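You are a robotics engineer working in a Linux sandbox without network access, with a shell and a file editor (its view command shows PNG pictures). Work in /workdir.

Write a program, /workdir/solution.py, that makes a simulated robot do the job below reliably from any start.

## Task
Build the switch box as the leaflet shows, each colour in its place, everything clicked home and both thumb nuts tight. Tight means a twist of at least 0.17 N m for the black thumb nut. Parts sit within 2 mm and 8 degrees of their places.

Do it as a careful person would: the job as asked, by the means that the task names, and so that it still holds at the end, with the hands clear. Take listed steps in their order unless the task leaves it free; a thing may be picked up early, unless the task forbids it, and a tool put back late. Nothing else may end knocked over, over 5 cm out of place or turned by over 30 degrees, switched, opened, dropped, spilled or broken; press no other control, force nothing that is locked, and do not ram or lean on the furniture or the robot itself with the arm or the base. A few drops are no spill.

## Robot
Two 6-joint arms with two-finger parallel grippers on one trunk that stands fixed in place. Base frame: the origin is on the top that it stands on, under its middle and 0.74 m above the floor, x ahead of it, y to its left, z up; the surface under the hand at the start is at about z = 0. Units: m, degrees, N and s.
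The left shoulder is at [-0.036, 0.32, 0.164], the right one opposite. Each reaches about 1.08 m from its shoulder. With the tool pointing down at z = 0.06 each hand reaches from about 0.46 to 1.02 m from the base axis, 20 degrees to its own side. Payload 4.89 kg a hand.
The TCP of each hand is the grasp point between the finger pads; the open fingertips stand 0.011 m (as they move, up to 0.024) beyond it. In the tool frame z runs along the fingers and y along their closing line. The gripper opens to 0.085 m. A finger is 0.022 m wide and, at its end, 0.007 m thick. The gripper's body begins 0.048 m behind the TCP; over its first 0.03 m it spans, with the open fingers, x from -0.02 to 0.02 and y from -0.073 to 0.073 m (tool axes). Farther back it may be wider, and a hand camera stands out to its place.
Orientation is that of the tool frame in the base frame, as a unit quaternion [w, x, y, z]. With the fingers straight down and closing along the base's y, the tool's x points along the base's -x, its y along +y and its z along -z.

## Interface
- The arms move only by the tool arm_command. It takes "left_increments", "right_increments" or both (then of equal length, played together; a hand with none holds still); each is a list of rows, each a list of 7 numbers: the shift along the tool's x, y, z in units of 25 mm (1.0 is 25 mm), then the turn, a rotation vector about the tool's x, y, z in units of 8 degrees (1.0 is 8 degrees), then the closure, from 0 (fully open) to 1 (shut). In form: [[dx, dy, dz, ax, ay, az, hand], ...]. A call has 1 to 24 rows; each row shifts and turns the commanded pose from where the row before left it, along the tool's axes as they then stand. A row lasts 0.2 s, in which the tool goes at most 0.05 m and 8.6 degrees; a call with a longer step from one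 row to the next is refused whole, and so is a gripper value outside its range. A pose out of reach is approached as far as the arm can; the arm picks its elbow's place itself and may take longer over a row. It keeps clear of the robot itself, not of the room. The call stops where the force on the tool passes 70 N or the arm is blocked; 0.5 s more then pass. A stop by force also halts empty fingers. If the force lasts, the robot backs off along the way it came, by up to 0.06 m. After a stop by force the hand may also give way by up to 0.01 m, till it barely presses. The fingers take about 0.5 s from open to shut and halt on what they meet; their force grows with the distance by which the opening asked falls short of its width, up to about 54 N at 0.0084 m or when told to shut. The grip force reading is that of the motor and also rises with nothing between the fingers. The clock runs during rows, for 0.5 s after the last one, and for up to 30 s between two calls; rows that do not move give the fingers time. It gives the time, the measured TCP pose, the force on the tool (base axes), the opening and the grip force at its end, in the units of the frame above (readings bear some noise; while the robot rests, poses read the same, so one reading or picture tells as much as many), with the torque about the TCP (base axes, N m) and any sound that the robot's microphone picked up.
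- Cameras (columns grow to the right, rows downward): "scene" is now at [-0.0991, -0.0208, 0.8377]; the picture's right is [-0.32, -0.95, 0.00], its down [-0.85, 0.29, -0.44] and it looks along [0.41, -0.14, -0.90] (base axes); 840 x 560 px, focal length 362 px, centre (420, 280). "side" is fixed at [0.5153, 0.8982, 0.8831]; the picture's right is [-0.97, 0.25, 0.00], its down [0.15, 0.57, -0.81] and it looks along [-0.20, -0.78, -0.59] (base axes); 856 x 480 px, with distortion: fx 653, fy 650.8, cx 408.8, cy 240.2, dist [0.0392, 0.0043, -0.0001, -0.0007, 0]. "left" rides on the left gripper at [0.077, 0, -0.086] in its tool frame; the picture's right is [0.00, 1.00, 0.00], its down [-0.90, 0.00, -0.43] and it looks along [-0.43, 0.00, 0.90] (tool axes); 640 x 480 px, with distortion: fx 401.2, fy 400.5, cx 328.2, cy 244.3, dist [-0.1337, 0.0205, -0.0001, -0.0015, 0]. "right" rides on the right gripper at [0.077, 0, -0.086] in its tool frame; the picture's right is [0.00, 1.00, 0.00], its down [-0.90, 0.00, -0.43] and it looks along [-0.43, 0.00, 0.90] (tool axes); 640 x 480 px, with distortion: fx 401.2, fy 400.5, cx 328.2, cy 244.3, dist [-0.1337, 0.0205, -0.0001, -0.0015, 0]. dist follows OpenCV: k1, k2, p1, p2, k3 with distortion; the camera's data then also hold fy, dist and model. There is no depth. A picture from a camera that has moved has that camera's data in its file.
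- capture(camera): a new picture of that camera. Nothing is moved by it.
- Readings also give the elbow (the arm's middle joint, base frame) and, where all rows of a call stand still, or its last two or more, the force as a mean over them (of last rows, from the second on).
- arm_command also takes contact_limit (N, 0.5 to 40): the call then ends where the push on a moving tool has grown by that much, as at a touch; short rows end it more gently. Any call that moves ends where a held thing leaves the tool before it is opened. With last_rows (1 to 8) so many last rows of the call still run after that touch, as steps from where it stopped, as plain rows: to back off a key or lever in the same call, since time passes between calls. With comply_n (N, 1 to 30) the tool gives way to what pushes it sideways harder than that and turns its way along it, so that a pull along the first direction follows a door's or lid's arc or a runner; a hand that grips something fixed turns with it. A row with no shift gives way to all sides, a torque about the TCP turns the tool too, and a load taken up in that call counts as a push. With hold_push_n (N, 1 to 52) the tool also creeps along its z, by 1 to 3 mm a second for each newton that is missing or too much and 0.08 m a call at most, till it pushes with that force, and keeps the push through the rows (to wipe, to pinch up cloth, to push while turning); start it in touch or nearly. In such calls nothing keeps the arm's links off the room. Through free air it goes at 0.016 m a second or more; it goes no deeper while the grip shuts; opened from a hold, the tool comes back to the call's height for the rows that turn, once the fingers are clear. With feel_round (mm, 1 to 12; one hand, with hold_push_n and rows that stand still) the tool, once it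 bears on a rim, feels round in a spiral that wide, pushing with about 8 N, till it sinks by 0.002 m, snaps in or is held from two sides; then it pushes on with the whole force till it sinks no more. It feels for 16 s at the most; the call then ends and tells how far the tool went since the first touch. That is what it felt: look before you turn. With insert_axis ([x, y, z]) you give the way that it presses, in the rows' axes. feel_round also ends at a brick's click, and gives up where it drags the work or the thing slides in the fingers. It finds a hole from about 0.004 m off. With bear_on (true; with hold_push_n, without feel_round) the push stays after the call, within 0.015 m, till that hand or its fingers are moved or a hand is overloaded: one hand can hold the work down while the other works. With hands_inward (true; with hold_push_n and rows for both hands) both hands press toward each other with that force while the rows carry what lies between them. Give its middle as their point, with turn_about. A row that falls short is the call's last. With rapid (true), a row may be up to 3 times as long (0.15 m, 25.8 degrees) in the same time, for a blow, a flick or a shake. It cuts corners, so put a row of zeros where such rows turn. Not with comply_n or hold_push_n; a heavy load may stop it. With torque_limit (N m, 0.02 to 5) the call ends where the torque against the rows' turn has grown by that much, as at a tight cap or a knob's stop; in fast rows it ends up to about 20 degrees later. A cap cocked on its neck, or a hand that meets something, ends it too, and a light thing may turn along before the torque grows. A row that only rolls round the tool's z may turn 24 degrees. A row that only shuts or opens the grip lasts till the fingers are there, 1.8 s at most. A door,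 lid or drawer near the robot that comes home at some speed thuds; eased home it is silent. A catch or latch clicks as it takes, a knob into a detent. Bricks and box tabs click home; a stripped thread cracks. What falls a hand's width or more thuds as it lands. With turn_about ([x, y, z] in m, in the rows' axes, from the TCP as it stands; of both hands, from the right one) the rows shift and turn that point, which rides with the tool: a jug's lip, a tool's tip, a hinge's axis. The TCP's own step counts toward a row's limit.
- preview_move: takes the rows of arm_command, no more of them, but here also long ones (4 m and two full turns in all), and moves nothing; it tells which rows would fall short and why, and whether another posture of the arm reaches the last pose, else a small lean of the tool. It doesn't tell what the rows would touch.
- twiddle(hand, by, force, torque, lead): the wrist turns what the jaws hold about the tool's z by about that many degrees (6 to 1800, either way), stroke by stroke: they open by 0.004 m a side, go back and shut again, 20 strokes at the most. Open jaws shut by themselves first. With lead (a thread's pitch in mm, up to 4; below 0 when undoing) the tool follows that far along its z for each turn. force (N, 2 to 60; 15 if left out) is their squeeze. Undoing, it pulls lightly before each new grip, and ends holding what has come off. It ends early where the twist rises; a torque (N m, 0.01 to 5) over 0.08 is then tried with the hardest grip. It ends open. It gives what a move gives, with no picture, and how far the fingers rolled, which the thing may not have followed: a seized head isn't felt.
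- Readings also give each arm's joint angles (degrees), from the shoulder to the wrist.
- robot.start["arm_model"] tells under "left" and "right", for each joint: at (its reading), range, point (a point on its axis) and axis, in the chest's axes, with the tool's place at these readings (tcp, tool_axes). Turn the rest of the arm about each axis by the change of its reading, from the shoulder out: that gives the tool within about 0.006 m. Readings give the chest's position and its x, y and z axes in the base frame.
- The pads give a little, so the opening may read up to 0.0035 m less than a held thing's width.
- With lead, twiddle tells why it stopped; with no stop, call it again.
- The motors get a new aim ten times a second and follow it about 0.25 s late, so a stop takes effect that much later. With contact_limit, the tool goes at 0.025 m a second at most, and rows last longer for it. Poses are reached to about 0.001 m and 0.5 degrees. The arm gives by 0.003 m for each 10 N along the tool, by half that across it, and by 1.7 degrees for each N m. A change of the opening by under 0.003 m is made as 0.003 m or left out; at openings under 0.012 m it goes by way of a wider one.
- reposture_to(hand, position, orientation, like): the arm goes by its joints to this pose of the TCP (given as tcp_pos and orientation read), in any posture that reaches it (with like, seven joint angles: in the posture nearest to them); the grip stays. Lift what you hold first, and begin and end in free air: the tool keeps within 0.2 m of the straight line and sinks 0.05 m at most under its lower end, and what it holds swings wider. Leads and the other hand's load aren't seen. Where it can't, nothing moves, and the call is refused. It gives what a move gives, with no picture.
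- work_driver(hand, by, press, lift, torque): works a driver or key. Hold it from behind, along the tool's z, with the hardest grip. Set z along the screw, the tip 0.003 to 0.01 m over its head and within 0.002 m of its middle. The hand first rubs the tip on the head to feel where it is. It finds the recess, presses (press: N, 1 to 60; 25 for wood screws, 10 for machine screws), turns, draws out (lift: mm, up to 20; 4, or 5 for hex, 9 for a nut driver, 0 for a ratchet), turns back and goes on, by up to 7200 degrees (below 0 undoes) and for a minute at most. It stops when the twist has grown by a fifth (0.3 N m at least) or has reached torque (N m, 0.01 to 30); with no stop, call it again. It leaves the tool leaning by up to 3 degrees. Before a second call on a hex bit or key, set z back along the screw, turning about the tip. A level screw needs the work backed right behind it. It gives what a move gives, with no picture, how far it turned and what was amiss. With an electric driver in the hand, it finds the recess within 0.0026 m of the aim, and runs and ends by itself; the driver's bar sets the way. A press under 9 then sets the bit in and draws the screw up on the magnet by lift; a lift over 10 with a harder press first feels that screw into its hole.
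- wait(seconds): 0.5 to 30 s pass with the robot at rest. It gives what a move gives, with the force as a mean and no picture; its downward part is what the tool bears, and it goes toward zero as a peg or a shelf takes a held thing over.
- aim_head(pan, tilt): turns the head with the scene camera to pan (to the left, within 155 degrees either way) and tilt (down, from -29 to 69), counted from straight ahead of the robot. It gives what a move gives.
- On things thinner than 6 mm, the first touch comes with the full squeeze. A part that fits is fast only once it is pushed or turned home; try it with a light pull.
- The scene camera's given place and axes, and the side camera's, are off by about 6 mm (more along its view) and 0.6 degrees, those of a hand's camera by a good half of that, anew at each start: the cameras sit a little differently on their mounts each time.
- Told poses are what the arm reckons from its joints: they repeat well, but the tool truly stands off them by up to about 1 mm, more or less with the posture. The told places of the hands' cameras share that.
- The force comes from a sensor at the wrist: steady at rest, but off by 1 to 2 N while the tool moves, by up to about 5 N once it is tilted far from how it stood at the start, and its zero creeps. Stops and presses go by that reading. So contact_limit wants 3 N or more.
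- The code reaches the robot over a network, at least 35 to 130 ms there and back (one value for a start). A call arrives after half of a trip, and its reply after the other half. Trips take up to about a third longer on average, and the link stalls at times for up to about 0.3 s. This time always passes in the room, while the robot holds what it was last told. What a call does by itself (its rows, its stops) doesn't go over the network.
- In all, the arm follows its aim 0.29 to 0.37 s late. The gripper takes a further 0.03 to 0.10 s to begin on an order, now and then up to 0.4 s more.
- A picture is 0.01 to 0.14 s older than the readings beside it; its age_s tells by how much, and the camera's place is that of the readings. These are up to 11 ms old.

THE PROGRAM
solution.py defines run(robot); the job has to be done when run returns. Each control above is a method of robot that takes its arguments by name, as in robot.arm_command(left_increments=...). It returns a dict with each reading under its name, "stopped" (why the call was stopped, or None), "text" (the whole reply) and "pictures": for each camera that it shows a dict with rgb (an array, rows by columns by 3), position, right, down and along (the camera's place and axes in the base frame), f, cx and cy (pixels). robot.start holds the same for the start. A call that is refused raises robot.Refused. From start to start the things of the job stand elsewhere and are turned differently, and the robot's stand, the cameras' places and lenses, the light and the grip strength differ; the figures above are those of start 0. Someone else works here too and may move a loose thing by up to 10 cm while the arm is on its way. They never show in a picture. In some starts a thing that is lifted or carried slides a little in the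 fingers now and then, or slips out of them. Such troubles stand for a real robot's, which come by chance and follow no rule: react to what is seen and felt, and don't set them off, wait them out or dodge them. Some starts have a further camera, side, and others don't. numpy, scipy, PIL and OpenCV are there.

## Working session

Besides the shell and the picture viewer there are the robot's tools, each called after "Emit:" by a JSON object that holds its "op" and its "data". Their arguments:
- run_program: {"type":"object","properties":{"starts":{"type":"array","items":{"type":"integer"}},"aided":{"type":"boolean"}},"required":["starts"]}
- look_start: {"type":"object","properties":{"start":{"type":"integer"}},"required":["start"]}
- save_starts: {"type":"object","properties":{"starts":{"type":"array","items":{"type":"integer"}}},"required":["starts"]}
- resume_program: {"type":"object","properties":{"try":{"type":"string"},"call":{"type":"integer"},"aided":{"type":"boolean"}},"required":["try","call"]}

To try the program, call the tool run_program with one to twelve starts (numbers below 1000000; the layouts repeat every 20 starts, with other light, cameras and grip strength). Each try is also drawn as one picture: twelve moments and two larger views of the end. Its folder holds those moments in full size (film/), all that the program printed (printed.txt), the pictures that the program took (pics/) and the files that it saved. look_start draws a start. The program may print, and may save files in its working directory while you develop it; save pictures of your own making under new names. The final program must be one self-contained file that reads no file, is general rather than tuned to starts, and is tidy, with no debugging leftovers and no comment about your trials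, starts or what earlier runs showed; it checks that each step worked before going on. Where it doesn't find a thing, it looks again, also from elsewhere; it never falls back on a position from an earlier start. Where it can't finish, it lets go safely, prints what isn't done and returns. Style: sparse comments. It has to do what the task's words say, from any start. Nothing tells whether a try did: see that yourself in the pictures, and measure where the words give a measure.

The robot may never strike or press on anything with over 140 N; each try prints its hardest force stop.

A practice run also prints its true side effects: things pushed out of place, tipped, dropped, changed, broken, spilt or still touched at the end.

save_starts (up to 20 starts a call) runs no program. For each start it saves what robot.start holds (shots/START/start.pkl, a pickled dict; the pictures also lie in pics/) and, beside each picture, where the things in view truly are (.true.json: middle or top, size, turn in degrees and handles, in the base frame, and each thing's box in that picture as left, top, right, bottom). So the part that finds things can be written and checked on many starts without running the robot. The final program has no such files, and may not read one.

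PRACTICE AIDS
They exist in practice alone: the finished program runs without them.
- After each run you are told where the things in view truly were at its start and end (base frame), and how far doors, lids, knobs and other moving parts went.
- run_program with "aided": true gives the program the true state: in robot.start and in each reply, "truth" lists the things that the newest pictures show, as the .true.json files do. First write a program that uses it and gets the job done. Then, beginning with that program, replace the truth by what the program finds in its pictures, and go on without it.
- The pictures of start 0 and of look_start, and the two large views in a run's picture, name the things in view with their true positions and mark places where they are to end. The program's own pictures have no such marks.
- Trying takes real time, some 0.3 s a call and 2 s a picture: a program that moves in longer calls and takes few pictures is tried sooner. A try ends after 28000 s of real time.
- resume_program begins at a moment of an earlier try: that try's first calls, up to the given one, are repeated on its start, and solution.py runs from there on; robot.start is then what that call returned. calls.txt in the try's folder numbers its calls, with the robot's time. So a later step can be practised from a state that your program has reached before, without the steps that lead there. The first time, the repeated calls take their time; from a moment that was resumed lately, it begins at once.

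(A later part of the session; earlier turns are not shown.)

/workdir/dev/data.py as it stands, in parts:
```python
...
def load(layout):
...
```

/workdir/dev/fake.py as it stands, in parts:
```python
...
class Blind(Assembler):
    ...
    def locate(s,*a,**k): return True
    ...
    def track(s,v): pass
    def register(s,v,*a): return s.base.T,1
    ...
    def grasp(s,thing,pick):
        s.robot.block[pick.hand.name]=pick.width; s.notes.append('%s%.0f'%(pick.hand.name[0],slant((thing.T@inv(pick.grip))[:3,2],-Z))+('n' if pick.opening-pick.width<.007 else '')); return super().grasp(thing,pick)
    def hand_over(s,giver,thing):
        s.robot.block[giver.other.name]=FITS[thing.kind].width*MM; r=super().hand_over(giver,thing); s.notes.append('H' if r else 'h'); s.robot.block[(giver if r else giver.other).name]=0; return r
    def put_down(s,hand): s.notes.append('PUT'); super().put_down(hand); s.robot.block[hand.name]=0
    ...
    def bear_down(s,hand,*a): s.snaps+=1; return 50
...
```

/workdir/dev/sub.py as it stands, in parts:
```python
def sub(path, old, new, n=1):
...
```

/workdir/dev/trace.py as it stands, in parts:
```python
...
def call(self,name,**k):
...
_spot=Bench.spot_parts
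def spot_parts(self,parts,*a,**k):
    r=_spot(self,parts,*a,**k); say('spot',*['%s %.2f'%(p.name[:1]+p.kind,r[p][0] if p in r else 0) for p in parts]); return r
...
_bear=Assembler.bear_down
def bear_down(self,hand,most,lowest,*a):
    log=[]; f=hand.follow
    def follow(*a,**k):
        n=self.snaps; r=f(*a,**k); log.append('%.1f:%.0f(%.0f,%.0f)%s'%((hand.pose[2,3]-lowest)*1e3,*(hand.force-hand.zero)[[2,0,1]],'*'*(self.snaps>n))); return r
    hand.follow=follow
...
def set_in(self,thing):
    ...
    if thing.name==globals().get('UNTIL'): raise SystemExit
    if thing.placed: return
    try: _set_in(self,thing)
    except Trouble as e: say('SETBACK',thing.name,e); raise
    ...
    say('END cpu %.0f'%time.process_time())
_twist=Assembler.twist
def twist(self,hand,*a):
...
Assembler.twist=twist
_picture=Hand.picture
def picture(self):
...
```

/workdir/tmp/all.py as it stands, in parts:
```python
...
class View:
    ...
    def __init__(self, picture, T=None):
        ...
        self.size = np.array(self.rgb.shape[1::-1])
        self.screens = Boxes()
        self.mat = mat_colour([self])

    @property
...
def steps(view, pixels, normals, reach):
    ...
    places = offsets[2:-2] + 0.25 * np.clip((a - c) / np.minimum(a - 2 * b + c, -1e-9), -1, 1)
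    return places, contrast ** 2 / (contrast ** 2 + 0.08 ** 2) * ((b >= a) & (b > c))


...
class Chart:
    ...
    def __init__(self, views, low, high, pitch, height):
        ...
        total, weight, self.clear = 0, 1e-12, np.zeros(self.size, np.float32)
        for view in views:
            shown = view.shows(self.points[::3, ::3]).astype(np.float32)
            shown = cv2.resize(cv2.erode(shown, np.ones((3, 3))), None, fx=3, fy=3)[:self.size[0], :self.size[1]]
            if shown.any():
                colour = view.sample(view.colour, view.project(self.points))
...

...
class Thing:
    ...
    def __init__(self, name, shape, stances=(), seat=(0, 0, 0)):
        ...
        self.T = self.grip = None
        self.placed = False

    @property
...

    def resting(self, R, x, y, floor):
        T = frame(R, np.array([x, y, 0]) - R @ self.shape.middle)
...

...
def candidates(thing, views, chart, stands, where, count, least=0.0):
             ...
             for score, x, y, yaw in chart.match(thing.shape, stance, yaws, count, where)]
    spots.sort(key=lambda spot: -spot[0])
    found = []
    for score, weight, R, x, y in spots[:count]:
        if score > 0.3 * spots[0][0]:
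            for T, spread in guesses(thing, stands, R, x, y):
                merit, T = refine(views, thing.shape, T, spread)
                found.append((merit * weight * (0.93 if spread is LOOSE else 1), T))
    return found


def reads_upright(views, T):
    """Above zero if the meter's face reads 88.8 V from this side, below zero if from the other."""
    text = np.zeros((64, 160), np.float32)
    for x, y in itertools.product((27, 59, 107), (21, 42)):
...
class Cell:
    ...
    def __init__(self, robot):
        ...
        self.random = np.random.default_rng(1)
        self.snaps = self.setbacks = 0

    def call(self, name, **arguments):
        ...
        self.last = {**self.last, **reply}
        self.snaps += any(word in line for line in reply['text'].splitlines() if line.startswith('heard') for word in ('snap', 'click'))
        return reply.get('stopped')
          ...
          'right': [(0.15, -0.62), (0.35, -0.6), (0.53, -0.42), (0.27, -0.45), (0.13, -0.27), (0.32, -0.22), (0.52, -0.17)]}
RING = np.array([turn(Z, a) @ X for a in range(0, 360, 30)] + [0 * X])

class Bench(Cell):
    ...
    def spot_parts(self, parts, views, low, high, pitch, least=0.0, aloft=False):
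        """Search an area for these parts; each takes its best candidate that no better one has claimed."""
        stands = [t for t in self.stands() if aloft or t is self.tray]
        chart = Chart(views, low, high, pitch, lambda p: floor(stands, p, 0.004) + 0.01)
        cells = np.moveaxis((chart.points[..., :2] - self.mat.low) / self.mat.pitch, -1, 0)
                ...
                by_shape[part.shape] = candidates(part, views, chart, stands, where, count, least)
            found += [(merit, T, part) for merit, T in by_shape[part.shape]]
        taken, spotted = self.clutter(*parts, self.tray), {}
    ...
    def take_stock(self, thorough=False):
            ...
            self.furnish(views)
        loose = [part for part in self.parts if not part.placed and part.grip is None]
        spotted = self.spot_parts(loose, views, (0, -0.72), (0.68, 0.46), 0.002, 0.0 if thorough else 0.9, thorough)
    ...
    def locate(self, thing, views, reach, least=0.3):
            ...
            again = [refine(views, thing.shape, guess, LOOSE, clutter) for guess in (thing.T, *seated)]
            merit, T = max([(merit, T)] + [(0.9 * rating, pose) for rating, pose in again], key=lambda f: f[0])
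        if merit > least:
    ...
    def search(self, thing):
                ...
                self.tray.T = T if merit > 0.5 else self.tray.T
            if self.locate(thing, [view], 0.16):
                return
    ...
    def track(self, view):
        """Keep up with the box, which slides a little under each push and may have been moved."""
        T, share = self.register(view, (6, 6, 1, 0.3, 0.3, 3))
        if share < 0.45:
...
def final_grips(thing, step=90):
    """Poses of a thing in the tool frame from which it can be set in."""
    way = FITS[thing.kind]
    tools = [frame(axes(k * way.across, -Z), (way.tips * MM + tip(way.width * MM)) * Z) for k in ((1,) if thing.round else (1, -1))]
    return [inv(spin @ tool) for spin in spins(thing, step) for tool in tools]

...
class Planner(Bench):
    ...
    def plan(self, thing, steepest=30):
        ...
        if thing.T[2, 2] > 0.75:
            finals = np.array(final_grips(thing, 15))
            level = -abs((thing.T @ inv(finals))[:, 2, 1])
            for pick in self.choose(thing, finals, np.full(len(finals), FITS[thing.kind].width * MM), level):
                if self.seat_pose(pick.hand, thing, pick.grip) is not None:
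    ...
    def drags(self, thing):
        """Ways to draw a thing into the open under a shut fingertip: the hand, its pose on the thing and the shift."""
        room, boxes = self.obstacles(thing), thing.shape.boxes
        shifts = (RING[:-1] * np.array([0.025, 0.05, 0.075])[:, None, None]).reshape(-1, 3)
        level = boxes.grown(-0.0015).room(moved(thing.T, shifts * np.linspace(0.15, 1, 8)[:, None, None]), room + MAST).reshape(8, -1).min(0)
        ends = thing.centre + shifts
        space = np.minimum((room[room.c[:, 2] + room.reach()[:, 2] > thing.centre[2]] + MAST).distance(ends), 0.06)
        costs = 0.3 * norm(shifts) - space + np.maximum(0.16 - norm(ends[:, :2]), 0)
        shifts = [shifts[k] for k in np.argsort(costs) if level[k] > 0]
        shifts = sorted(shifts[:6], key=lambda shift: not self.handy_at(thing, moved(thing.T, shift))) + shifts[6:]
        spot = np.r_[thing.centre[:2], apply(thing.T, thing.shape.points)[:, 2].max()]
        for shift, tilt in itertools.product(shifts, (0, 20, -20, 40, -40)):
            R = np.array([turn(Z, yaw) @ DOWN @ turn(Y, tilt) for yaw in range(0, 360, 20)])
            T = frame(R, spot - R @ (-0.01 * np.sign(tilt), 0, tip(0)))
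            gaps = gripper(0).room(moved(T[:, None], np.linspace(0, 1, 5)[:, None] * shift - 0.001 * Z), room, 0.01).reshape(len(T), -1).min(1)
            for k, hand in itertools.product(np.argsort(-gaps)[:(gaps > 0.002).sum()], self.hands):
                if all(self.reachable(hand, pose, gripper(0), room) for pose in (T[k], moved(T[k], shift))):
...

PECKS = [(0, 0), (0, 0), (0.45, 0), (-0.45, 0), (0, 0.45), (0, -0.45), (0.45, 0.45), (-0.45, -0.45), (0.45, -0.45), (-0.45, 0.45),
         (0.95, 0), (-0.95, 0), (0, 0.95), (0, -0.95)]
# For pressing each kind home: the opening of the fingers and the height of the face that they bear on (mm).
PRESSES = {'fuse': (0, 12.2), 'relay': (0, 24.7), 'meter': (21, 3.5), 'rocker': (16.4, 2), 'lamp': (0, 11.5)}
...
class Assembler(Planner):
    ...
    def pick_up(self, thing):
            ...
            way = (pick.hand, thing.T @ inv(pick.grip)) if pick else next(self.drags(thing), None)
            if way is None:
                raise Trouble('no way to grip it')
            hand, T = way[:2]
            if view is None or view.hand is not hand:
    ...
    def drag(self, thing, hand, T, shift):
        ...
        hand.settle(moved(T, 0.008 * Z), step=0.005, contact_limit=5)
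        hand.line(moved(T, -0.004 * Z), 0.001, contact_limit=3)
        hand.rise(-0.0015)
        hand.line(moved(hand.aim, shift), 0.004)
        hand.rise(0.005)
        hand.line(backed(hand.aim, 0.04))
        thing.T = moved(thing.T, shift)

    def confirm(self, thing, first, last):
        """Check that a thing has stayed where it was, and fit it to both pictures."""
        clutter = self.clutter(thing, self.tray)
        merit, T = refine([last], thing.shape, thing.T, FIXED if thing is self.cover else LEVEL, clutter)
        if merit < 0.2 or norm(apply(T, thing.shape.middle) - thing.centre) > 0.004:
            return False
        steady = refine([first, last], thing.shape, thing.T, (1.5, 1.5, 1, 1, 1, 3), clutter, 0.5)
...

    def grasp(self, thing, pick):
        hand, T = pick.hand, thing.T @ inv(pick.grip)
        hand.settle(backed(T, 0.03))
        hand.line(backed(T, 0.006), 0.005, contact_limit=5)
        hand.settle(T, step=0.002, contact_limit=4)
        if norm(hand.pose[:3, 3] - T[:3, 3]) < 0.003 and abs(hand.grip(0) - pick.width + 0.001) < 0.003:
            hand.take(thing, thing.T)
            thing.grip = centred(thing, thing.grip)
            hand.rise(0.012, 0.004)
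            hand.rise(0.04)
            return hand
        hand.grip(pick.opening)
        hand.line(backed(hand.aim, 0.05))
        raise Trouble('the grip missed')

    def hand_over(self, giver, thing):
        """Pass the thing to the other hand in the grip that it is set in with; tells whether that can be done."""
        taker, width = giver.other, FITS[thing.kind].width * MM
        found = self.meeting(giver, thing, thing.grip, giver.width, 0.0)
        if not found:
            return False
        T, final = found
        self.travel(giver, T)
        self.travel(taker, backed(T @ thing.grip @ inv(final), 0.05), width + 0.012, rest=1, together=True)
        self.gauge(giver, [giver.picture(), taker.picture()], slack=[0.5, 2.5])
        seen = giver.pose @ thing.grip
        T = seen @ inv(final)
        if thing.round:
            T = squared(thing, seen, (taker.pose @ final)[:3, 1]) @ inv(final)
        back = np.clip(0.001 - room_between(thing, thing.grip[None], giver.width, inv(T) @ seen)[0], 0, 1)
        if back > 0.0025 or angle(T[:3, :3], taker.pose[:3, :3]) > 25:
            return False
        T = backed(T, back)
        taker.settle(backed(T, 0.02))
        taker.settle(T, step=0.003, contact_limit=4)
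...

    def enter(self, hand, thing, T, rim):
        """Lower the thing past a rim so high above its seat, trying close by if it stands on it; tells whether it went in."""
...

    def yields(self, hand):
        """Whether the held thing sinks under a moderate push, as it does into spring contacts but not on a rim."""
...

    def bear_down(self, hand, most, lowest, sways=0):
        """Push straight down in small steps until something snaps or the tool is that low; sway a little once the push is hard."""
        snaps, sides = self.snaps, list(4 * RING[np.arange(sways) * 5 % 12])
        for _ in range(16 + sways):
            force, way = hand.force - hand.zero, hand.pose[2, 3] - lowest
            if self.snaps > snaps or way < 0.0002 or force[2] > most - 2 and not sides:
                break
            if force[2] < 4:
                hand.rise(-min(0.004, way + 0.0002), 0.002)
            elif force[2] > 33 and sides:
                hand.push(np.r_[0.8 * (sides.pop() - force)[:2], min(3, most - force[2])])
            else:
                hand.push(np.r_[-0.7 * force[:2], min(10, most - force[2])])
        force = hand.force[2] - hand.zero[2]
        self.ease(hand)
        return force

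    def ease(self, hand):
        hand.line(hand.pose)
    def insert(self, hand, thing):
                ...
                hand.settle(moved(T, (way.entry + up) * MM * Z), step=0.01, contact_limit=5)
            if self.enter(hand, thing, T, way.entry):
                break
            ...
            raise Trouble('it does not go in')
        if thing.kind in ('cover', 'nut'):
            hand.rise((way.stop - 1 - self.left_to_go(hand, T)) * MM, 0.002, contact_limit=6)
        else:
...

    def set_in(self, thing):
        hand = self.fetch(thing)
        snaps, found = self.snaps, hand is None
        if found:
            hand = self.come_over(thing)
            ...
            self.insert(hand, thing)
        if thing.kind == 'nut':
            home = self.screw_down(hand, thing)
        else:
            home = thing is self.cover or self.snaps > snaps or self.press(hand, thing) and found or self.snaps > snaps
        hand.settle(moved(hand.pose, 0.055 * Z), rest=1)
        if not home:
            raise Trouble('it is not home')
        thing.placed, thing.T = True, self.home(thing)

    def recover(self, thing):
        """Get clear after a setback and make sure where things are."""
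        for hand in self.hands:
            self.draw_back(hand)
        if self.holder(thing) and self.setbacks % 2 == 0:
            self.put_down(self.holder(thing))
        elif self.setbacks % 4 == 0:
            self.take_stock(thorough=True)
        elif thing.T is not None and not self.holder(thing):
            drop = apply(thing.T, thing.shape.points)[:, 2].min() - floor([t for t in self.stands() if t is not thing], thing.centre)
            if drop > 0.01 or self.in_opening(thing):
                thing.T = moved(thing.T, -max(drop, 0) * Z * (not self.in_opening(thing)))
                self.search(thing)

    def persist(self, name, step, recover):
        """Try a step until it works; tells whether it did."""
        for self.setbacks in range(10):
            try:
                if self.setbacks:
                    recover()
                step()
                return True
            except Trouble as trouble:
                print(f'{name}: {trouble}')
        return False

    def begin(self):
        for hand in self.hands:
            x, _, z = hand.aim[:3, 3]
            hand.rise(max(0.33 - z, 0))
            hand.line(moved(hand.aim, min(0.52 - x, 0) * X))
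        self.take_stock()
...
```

View /workdir/tmp/m.png

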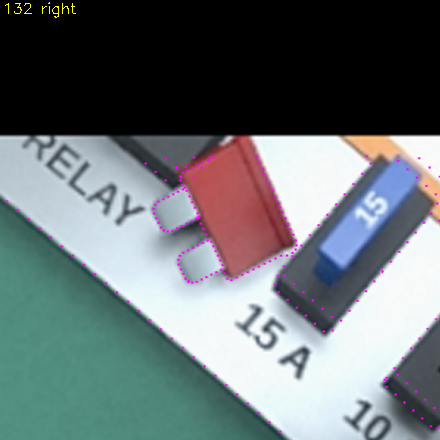

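```bash
cd /workdir; cp -r src tmp/src024; cat > tmp/e.py <<'E'
import sys; sys.path.insert(0,'dev')
from sub import *
# ---- pictures
sub('d_view',"""        self.screens = Boxes()
        self.mat = mat_colour([self])
""","""        self.screens, self.trust = Boxes(), None
        self.mat = mat_colour([self])
""")
sub('d_view',"""    return places, contrast ** 2 / (contrast ** 2 + 0.08 ** 2) * ((b >= a) & (b > c))
""","""    trust = 1 if view.trust is None else view.sample(view.trust, lines[:, 2:-2])
    return places, trust * contrast ** 2 / (contrast ** 2 + 0.08 ** 2) * ((b >= a) & (b > c))
""")
between('e_find',"    spots.sort(key=lambda spot: -spot[0])","def reads_upright",'''    spots.sort(key=lambda spot: -spot[0])
    found = []
    for yaw, some in ((0, count), (12, 2), (-12, 2)):
        for score, weight, R, x, y in spots[:some]:
            for T, spread in guesses(thing, stands, turn(Z, yaw) @ R, x, y) if score > 0.3 * spots[0][0] else ():
                merit, T = refine(views, thing.shape, T, spread)
                found.append((merit * weight * (0.93 if spread is LOOSE else 1), T))
        if any(merit > 0.5 for merit, _ in found):
            break
    return found


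''')
sub('e_find',"""        self.placed = False
""","""        self.entered = self.placed = False
        self.misses, self.turned = [], 0.0
""")
sub('e_find',"""    def resting(self, R""",'''    def credit(self, T):
        """Less than 1 for a pose at which the fingers have already failed to find the thing."""
        return 0.75 ** sum(norm((T - miss)[:3, 3]) < 0.002 and slant(T[:3, 2], miss[:3, 2]) < 10 for miss in self.misses)

    def resting(self, R''')
# ---- bench
sub('g_bench',"""            if thing.placed:
                thing.T = box @ thing.seat""","""            if thing.placed or thing.entered:
                thing.T = box @ thing.seat""")
sub('g_bench',"""    def spot_parts(self""",'''    def discount(self, view):
        """Mark the edges of the tray and the box in a picture, so that they do not pass for those of a part."""
        view.trust, trust = None, np.ones(view.rgb.shape[:2], np.float32)
        for stand in self.stands():
            T, share = fit([(view, stand.shape, np.eye(4), view.screens)], stand.T, (2, 2, 1, 0.2, 0.2, 1), 6, reaches=(2, 1))
            for x, y in 16 * view.project(apply(T, outline(view, stand.shape, T, view.screens)[0])) if share > 0.5 else ():
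                cv2.circle(trust, (int(x), int(y)), 32, 0.25, cv2.FILLED, shift=4)
        view.trust = trust

    def spot_parts(self''')
sub('g_bench',"""        stands = [t for t in self.stands() if aloft or t is self.tray]
""","""        for view in views:
            self.discount(view)
        stands = [t for t in self.stands() if aloft or t is self.tray]
""")
sub('g_bench',"found += [(merit, T, part) for","found += [(merit * part.credit(T), T, part) for")
sub('g_bench',"if not part.placed and part.grip is None]","if not (part.placed or part.entered) and part.grip is None]")
sub('g_bench',"[(0.9 * rating, pose) for","[(0.9 * rating * thing.credit(pose), pose) for")
sub('g_bench',"""            if self.locate(thing, [view], 0.16):""","""            T, share = self.register(view, SHIFTED)
            if share > 0.55 and norm(thing.centre - self.base.centre) < 0.2:
                self.set_base(T)
            if self.locate(thing, [view], 0.16):""")
sub('g_bench',"self.register(view, (6, 6, 1, 0.3, 0.3, 3))","self.register(view, SHIFTED)")
sub('g_bench',"RING = np.array","SHIFTED = (6, 6, 1, 0.3, 0.3, 3)\nRING = np.array")
# ---- hand
sub('f_hand',"        self.snaps = self.setbacks = 0\n","        self.snapped, self.setbacks = False, 0\n")
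sub('f_hand',"self.snaps += any(","self.snapped |= any(")
# ---- grips
sub('h_grasp',"""            finals = np.array(final_grips(thing, 15))
            level = -abs((thing.T @ inv(finals))[:, 2, 1])
            for pick in self.choose(thing, finals, np.full(len(finals), FITS[thing.kind].width * MM), level):""",
"""            depths = (0.0035, 0) if thing.kind in ('fuse', 'relay') else (0,)
            finals = np.array([moved(grip, -depth * Z) for grip in final_grips(thing, 15) for depth in depths])
            scores = -abs((thing.T @ inv(finals))[:, 2, 1]) - 200 * finals[:, 2, 3]
            for pick in self.choose(thing, finals, np.full(len(finals), FITS[thing.kind].width * MM), scores):""")
between('h_grasp',"        room, boxes = self.obstacles(thing), thing.shape.boxes","        spot = np.r_[",'''        room, boxes = self.obstacles(thing), thing.shape.boxes
        core = boxes[boxes.h.min(1) > 0.0009].grown(-0.0009)
        shifts = (RING[:-1] * np.array([0.025, 0.05, 0.075])[:, None, None]).reshape(-1, 3)
        gaps = core.room(moved(thing.T, shifts * np.linspace(0.15, 1, 8)[:, None, None] + 0.001 * Z), room + MAST).reshape(8, -1).min(0)
        ends = thing.centre + shifts
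        space = np.minimum((room[room.c[:, 2] + room.reach()[:, 2] > thing.centre[2]] + MAST).distance(ends), 0.06)
        costs = 0.3 * norm(shifts) - space + np.maximum(0.16 - norm(ends[:, :2]), 0) + 30 * np.maximum(-gaps, 0)
        order = np.argsort(costs + 0.005 * len(thing.misses) * self.random.normal(size=len(costs)))
        handy = sorted(order[:6], key=lambda k: gaps[k] < 0 or not self.handy_at(thing, moved(thing.T, shifts[k])))
        shifts = shifts[[*handy, *order[6:]]]
''')
sub('h_grasp',"(gaps > 0.002).sum()]","(gaps > 0.001).sum()]")
# ---- job
between('i_job',"PECKS = [","# For pressing",'''# Offsets for trying an opening: along the box, across it, and a turn as the shift at the thing's end (mm).
PECKS = 0.45 * np.array([(0, 0, 0), (0, 0, 0), (1, 0, 0), (-1, 0, 0), (0, 1, 0), (0, -1, 0), (0, 0, 1.6), (0, 0, -1.6), (1, 1, 0), (-1, -1, 0),
                         (1, -1, 0), (-1, 1, 0), (2.1, 0, 0), (-2.1, 0, 0), (0, 2.1, 0), (0, -2.1, 0)])
''')
sub('i_job',"""            if way is None:
                raise Trouble('no way to grip it')
""","""            if way is None and view is None:
                view = self.sight(self.hands[int(thing.centre[1] < 0)], thing)
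                continue
            if way is None:
                raise Trouble('no way to grip it')
""")
sub('i_job',"""        hand.line(moved(T, -0.004 * Z), 0.001, contact_limit=3)
        hand.rise(-0.0015)
""","""        hand.line(moved(T, -0.008 * Z), 0.001, contact_limit=3)
        hand.rise(-0.0015)
""")
sub('i_job',"""        thing.T = moved(thing.T, shift)

""","""        thing.misses.append(thing.T)
        thing.T = moved(thing.T, shift)

""")
sub('i_job',"""        clutter = self.clutter(thing, self.tray)
        merit, T = refine([last]""","""        clutter = self.clutter(thing, self.tray)
        if thing is not self.cover:
            self.discount(last)
        merit, T = refine([last]""")
between('i_job',"    def grasp(self","    def hand_over",'''    def grasp(self, thing, pick):
        """Grip and lift; the fingers feel for the floor beside a fuse that lies flat."""
        hand, T = pick.hand, thing.T @ inv(pick.grip)
        hand.settle(backed(T, 0.03))
        hand.line(backed(T, 0.006), 0.005, contact_limit=5)
        if thing.kind == 'fuse' and abs(thing.T[2, 0]) > 0.9:
            hand.settle(backed(T, 0.003), step=0.002, contact_limit=4)
            hand.settle(moved(T, -0.0045 * Z), step=0.001, contact_limit=3)
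            lower = gripper(hand.width).at(hand.pose).corners()[..., 2].min() - apply(thing.T, thing.shape.points)[:, 2].min()
            thing.T = moved(thing.T, np.clip(lower, -0.002, 0.002) * Z)
        else:
            hand.settle(T, step=0.002, contact_limit=4)
        off = (hand.pose - T)[:3, 3]
        if max(norm(off[:2]), off[2]) < 0.003 and abs(hand.grip(0) - pick.width + 0.001) < 0.003:
            hand.take(thing, thing.T)
            thing.grip = centred(thing, thing.grip)
            self.lift(hand)
            return hand
        hand.grip(pick.opening)
        hand.line(backed(hand.aim, 0.05))
        thing.misses.append(thing.T)
        raise Trouble('the grip missed')

    def lift(self, hand):
        """Raise the load; one that sticks in the foam is drawn out with a straight, growing pull."""
        hand.zero = hand.force
        if hand.rise(0.012, 0.004, contact_limit=8):
            for _ in range(5):
                hand.push(np.r_[-0.8 * (hand.force - hand.zero)[:2], -12])
                if hand.force[2] - hand.zero[2] > -4:
                    break
        hand.rise(0.04)

''')
between('i_job',"    def enter(self","    def yields",'''    def enter(self, hand, thing, T):
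        """Lower the thing past the rim of its opening, trying close by if it stands on it; tells whether it went in."""
        rim, home = FITS[thing.kind].entry, self.home(thing)
        for dx, dy, spin in PECKS * MM:
            hand.settle(home @ flat(dx, dy, np.degrees(spin / thing.shape.radius), (rim + 1.5) * MM) @ inv(home) @ T)
            hand.zero = hand.force
            hand.rise(-5.5 * MM, 0.001, contact_limit=3.5)
            if self.left_to_go(hand, T) < rim - 2.2 or thing.kind in ('fuse', 'relay') and self.yields(hand):
                return True
            self.ease(hand)
            hand.rise(0.003)
        return False

''')
between('i_job',"    def bear_down(self","    def ease",'''    def bear_down(self, hand, most, lowest, sways=0):
        """Push straight down until something snaps or the tool is that low, swaying once the push is hard; returns the last push and height."""
        sides = list(4 * RING[np.arange(sways) * 5 % 12])
        for _ in range(18 + sways):
            force, way = hand.force - hand.zero, hand.pose[2, 3] - lowest
            if self.snapped or way < 0.0002 or force[2] > most - 2 and not sides:
                break
            if force[2] < 4:
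                hand.rise(-min(0.004, way + 0.0002), 0.002)
            elif force[2] > 42 and sides:
                hand.push(np.r_[0.8 * (sides.pop() - force)[:2], min(3, most - force[2])])
            else:
                hand.push(np.r_[-0.7 * force[:2], min(10, most - force[2])])
        reached = hand.force[2] - hand.zero[2], hand.pose[2, 3]
        self.ease(hand)
        return reached

''')
sub('i_job',"""        way = FITS[thing.kind]
        T = self.seat_or_trouble(hand, thing)
        high""","""        way, self.snapped = FITS[thing.kind], False
        T = self.seat_or_trouble(hand, thing)
        high""")
sub('i_job',"self.enter(hand, thing, T, way.entry)","self.enter(hand, thing, T)")
between('i_job',"        if thing.kind in ('cover', 'nut'):\n","    def persist",'''        if thing.kind == 'nut':
            hand.rise((way.stop - 1 - self.left_to_go(hand, T)) * MM, 0.002, contact_limit=6)
        elif thing is not self.cover:
            self.bear_down(hand, 32, T[2, 3] + (way.stop or -1.5) * MM)
        elif self.bear_down(hand, 18, T[2, 3] - 0.003)[1] > T[2, 3] + 0.0025:
            hand.rise(0.09)
            raise Trouble('it does not go down')
        hand.leave()
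        hand.grip(hand.width + (0.0045 if thing.kind == 'fuse' else 0.008))

    def come_over(self, thing):
        """Bring an empty hand above a thing that stands in its opening; returns that hand."""
        for hand, grip in itertools.product(self.hands[::-1 if self.setbacks % 2 else 1], final_grips(thing)):
            if (T := self.seat_pose(hand, thing, grip)) is not None:
                self.travel(hand, moved(T, 0.045 * Z), FITS[thing.kind].width * MM + 0.01, [T], 1)
                self.track(hand.picture())
                thing.T = moved(self.home(thing), FITS[thing.kind].entry * MM * Z)
                return hand
        raise Trouble('out of reach')

    def press(self, hand, thing):
        """Press a thing that stands in its opening with the fingertips; tells whether it is home."""
        opening, top = PRESSES[thing.kind]
        home, room = self.home(thing), self.obstacles(thing)
        above = max(thing.T[2, 3] - home[2, 3], 0.002) + 0.004
        poses = [frame(turn(Z, roll) @ axes(hand.pose[:3, 1], -Z), home[:3, 3] + (top * MM + tip(opening * MM)) * Z) for roll in (0, 90, -90)]
        T = next((T for T in poses[1:] if thing.kind == 'fuse' and self.reachable(hand, T, gripper(0), room)), poses[0])
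        hand.rise(T[2, 3] + above - hand.pose[2, 3], 0.01, contact_limit=6 if hand.pose[2, 3] > T[2, 3] + above else 40)
        hand.grip(opening * MM)
        if T is not poses[0]:
            self.make_room(hand, hand.linkage.inverse(np.array(between(hand.aim, T)), 0), hand.body())
            hand.line(moved(T, (above + 0.002) * Z), rest=1)
        hand.settle(moved(T, above * Z))
        hand.zero = hand.force
        force, height = self.bear_down(hand, 60, T[2, 3] - 0.003, 8)
        left = (height - T[2, 3]) / MM
        thing.entered = self.snapped or force > 20 and left < FITS[thing.kind].entry - 1
        return self.snapped or thing.entered and self.setbacks > 1 and left < 0.8

    def over_stud(self, hand, nut):
        """Set the open fingers round the nut, upright and in line with its stud."""
        T, share = self.register(hand.picture())
        if share > 0.4:
            self.set_base(T)
        height = 0.0065 + tip(FITS['nut'].width * MM)
        hand.settle(frame(axes(hand.pose[:3, 1], -Z), self.home(nut)[:3, 3] + height * Z), step=0.01, contact_limit=6)

    def twiddle(self, hand, nut, by):
        """Turn the nut stroke by stroke; tells whether it met resistance."""
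        stopped = self.call('twiddle', hand=hand.name, by=by, force=15, lead=np.copysign(0.8, by), torque=0.08)
        hand.aim, hand.opening = hand.pose, hand.width
        nut.turned += (by > 0) * self.last['fingers rolled']
        if hand.width < 0.02:
            nut.entered = False
            raise Trouble('it is not on its stud')
        return stopped

    def tighten(self, hand, nut):
        """One stroke in small steps, with the full grip and a push that keeps the box still; returns the twist reached."""
        self.over_stud(hand, nut)
        start, hand.zero, zero = hand.aim, hand.force, hand.read('moment')[2]
        hand.grip(0)
        twists, reached = [0.0] * 4, 0.0
        for step in range(16):
            if step % 2 == 0:
                hand.push(np.clip(0.9 * (10 * Z - hand.force + hand.zero), -3, 9))
            hand.line(hand.aim @ frame(turn(Z, 3)))
            twists.append(hand.read('moment')[2] - zero)
            reached = max(reached, np.mean(twists[-4:]))
            if reached > 1.9 * TIGHT:
                break
        self.ease(hand)
        hand.grip(hand.width + 0.01)
        hand.line(start)
        return reached

    def screw_down(self, hand, nut):
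        """Run the nut down its stud and tighten it; one that stops within four turns is backed off and started again."""
        self.make_room(hand, hand.linkage.inverse(hand.pose @ np.array([frame(turn(Z, a)) for a in range(-90, 120, 30)])), hand.body())
        for _ in range(7):
            self.over_stud(hand, nut)
            if not self.twiddle(hand, nut, 900):
                continue
            if nut.turned < 1440:
                self.twiddle(hand, nut, -360)
            elif self.tighten(hand, nut) > 1.5 * TIGHT:
                return True
        nut.entered = self.setbacks % 2 == 0
        return False

    def set_in(self, thing):
        if not thing.entered and (hand := self.fetch(thing)):
            self.insert(hand, thing)
        else:
            hand = self.come_over(thing)
        thing.entered = True
        home = self.screw_down(hand, thing) if thing.kind == 'nut' else thing is self.cover or self.snapped or self.press(hand, thing)
        if home:
            thing.placed, thing.T, self.snapped = True, self.home(thing), False
        hand.settle(moved(hand.pose, 0.055 * Z), rest=1)
        if not home:
            raise Trouble('it is not home')

    def recover(self, thing):
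        """Get clear after a setback and make sure where things are."""
        for hand in self.hands:
            self.draw_back(hand)
        if hand := self.holder(thing):
            if self.setbacks % 2 == 0:
                self.put_down(hand)
        elif self.setbacks % 4 == 0:
            self.take_stock(thorough=True)
        elif thing.T is not None and not thing.entered:
            drop = apply(thing.T, thing.shape.points)[:, 2].min() - floor([t for t in self.stands() if t is not thing], thing.centre)
            thing.T = moved(thing.T, -max(drop, 0) * Z * (not self.in_opening(thing)))
            self.search(thing)

''')
sub('i_job',"""    def set_in(self, thing):
        if not""","""    def set_in(self, thing):
        if thing.placed:
            return
        if not""")
# ---- trace
T='/workdir/dev/trace.py'
sub(T,"n=self.snaps; r=f","n=self.snapped; r=f"); sub(T,"(self.snaps>n)","int(self.snapped>n)")
between(T,"_twist=Assembler.twist","_picture=Hand",'''_tighten=Assembler.tighten
def tighten(self,hand,nut):
    log=[]; f=hand.follow; z=hand.read('moment')[2]
    def follow(*a,**k):
        r=f(*a,**k); log.append('%.2f'%(hand.read('moment')[2]-z)); return r
    hand.follow=follow
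    try: return _tighten(self,hand,nut)
    finally: del hand.follow; say('twists',*log)
Assembler.tighten=tighten
_lift=Assembler.lift
def lift(self,hand):
    log=[]; f=hand.follow
    def follow(*a,**k):
        try: return f(*a,**k)
        finally: log.append('%.1f:%.0f(%.0f,%.0f)'%(hand.pose[2,3]*1e3,*(hand.force-hand.zero)[[2,0,1]]))
    hand.follow=follow; log.append('%.1f'%(hand.pose[2,3]*1e3))
    try: return _lift(self,hand)
    finally: del hand.follow; say('lift',*log)
Assembler.lift=lift
''')
E
python3 tmp/e.py; grep -n "snaps" src/*.py dev/fake.py; grep -n -B2 -A12 "def twiddle" dev/fake.py; python3 - <<'E'
import pickle
print([k for k in pickle.load(open('/workdir/shots/0/start.pkl','rb'))])
E
```

```text
src/i_job.py:264:        """Push straight down until something snaps or the tool is that low, swaying once the push is hard; returns the last push and height."""
dev/fake.py:44:    def bear_down(s,hand,*a): s.snaps+=1; return 50
['stopped', 'text', 'clock', 'left_tcp_pos', 'left_orientation', 'left_wrist_force', 'left_moment', 'left_grip_width', 'left_finger_force', 'left_joint angles', 'left_elbow', 'right_tcp_pos', 'right_orientation', 'right_wrist_force', 'right_moment', 'right_grip_width', 'right_finger_force', 'right_joint angles', 'right_elbow', 'chest position', 'chest axes', 'head pan, tilt', 'pictures', 'arm_model']
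```

```bash
cd /workdir; ls; wc -l src/*; cat dev/fake.py; cat dev/fakes.sh; cat dev/build.sh
```

```text
__pycache__
dev
pics
runs
shots
solution.py
src
start0
tmp
   180 src/a_core.py
   109 src/b_kin.py
   100 src/c_shapes.py
   165 src/d_view.py
   249 src/e_find.py
   310 src/f_hand.py
   228 src/g_bench.py
   239 src/h_grasp.py
   460 src/i_job.py
  2040 total
"""Kinematic stand-in: tests planning on the true poses, without pictures."""
import sys,time,traceback; sys.path.insert(0,'dev')
from data import *
import glob,os
code=''.join(open(f).read() for f in sorted(glob.glob('/workdir/src/[a-z]_*.py'))); open('/workdir/tmp/all.py','w').write(code) if not os.environ.get('NOW') else 0
exec(compile(code,'/workdir/tmp/all.py','exec'))
np.set_printoptions(suppress=True,precision=2,linewidth=200)
class Fake:
    Refused=KeyError
    def __init__(s,start):
        s.start=dict(start); s.now=dict(start); s.now['text']=''; s.now['stopped']=None; s.clock=0
        s.link={h:Linkage(start['arm_model'][h],np.array(start['chest position'])) for h in('left','right')}
        s.T={h:frame(Rotation.from_quat(np.roll(start[h+'_orientation'],-1)).as_matrix(),start[h+'_tcp_pos']) for h in s.link}
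    def arm_command(s,**k):
        h='left' if 'left_increments' in k else 'right'; rows=k[h+'_increments']
        for r in rows:
            assert norm(np.array(r[:3]))<=2.0001 and (norm(np.array(r[3:6]))*8<=8.6 or abs(r[5])*8<=24 and abs(r[3])+abs(r[4])<1e-6),r
            s.T[h]=s.T[h]@frame(expm(np.radians(r[3:6])*8),np.array(r[:3])*.025)
        q=s.link[h].inverse(s.T[h],0); s.clock+=.2*len(rows)+.6
        if not np.isfinite(q).all(): print('   UNREACHABLE',h,s.T[h][:3,3]); q=np.array(s.now[h+'_joint angles'])[[0,1,3,4,5,6]]
        w=.085*(1-rows[-1][6]); w=max(w,s.block.get(h,0))
        s.now.update({h+'_tcp_pos':s.T[h][:3,3].copy(),h+'_orientation':np.roll(Rotation.from_matrix(s.T[h][:3,:3]).as_quat(),1),h+'_joint angles':np.insert(q,2,0),h+'_grip_width':w,'clock':s.clock})
        return dict(s.now)
    def capture(s,camera):
        s.clock+=.1; s.shots+=1
        return dict(s.now,pictures={camera:dict(rgb=np.zeros((480,640,3),np.uint8),f=401,cx=320,cy=240)})
class Blind(Assembler):
    def gauge(s,*a,**k): return 1
    def locate(s,*a,**k): return True
    def confirm(s,*a): return True
    def track(s,v): pass
    def register(s,v,*a): return s.base.T,1
    def screw_down(s,*a): return True
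    def grasp(s,thing,pick):
        s.robot.block[pick.hand.name]=pick.width; s.notes.append('%s%.0f'%(pick.hand.name[0],slant((thing.T@inv(pick.grip))[:3,2],-Z))+('n' if pick.opening-pick.width<.007 else '')); return super().grasp(thing,pick)
    def hand_over(s,giver,thing):
        s.robot.block[giver.other.name]=FITS[thing.kind].width*MM; r=super().hand_over(giver,thing); s.notes.append('H' if r else 'h'); s.robot.block[(giver if r else giver.other).name]=0; return r
    def put_down(s,hand): s.notes.append('PUT'); super().put_down(hand); s.robot.block[hand.name]=0
    def look(s,hand,*a,**k):
        v=super().look(hand,*a,**k)
        if not v: s.notes.append('noview'+('S' if k.get('beside') else ''))
        return v
    def drag(s,*a): s.notes.append('DRAG%.0f'%(norm(a[-1])*1e3)); super().drag(*a)
    def bear_down(s,hand,*a): s.snaps+=1; return 50
    def step_aside(s,*a,**k):
        r=super().step_aside(*a,**k); s.notes+=[] if r else ['ASIDEFAIL']; return r
reads_upright=lambda *a:1
def scene(s):
    f='/workdir/tmp/scene%d.pkl'%s
    if not os.path.exists(f):
        L,V,m=calibrated(globals(),s); V=[v for v in V if v.tag=='survey']; b=Assembler(Fake(L['start'])); b.survey=lambda:V; b.take_stock()
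        mat=b.mat; mat.spectrum=mat.edges=mat.colour=None; st={k:v for k,v in L['start'].items() if k!='pictures'}
        pickle.dump((st,[t.T for t in b.things],b.furniture.__dict__,mat.__dict__),open(f,'wb'))
    st,Ts,fu,mat=pickle.load(open(f,'rb')); r=Fake(st); r.block={}; r.shots=0; b=Blind(r); b.notes=[]
    for t,T in zip(b.things,Ts): t.T=T
    b.furniture=Boxes(**fu); b.mat=Chart.__new__(Chart); b.mat.__dict__.update(mat); return b
if __name__=='__main__':
    for s in map(int,sys.argv[1:]):
        import faulthandler; faulthandler.dump_traceback_later(200,exit=True)
        b=scene(s); t0=time.time(); row=[]
        for th in [*b.parts[:5],b.cover,*b.parts[5:]]:
            b.notes=[]
            if th.T is None: row.append(th.name+':MISSING'); continue
            try: b.set_in(th)
            except Trouble as e:
                b.notes.append('TROUBLE '+th.name+' '+str(e)+str(th.centre.round(3))); th.grip=None; th.placed=True; th.T=b.home(th)
                for h in b.hands: h.load=None
            b.robot.block={}; row.append('.'.join(b.notes).replace('ASIDEFAIL','AF'))
        print(s,'clock %.0f shots %d cpu %.0f |'%(b.robot.clock,b.robot.shots,time.time()-t0),' '.join(row),flush=True)
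#!/bin/bash
cd /workdir; export OMP_NUM_THREADS=1 OPENBLAS_NUM_THREADS=1; rm -f tmp/fk_*
echo "$@" | tr ' ' '\n' | xargs -P2 -I{} sh -c 'python3 dev/fake.py {} > tmp/fk_{} 2>&1'
for s in "$@"; do grep -v -E '^  File "/nix|^Thread' tmp/fk_$s | head -14 | cut -c1-300; done
#!/bin/bash
cd /workdir; cat src/[a-z]_*.py "$@" > solution.py; python3 -m py_compile solution.py && wc -l solution.py
```

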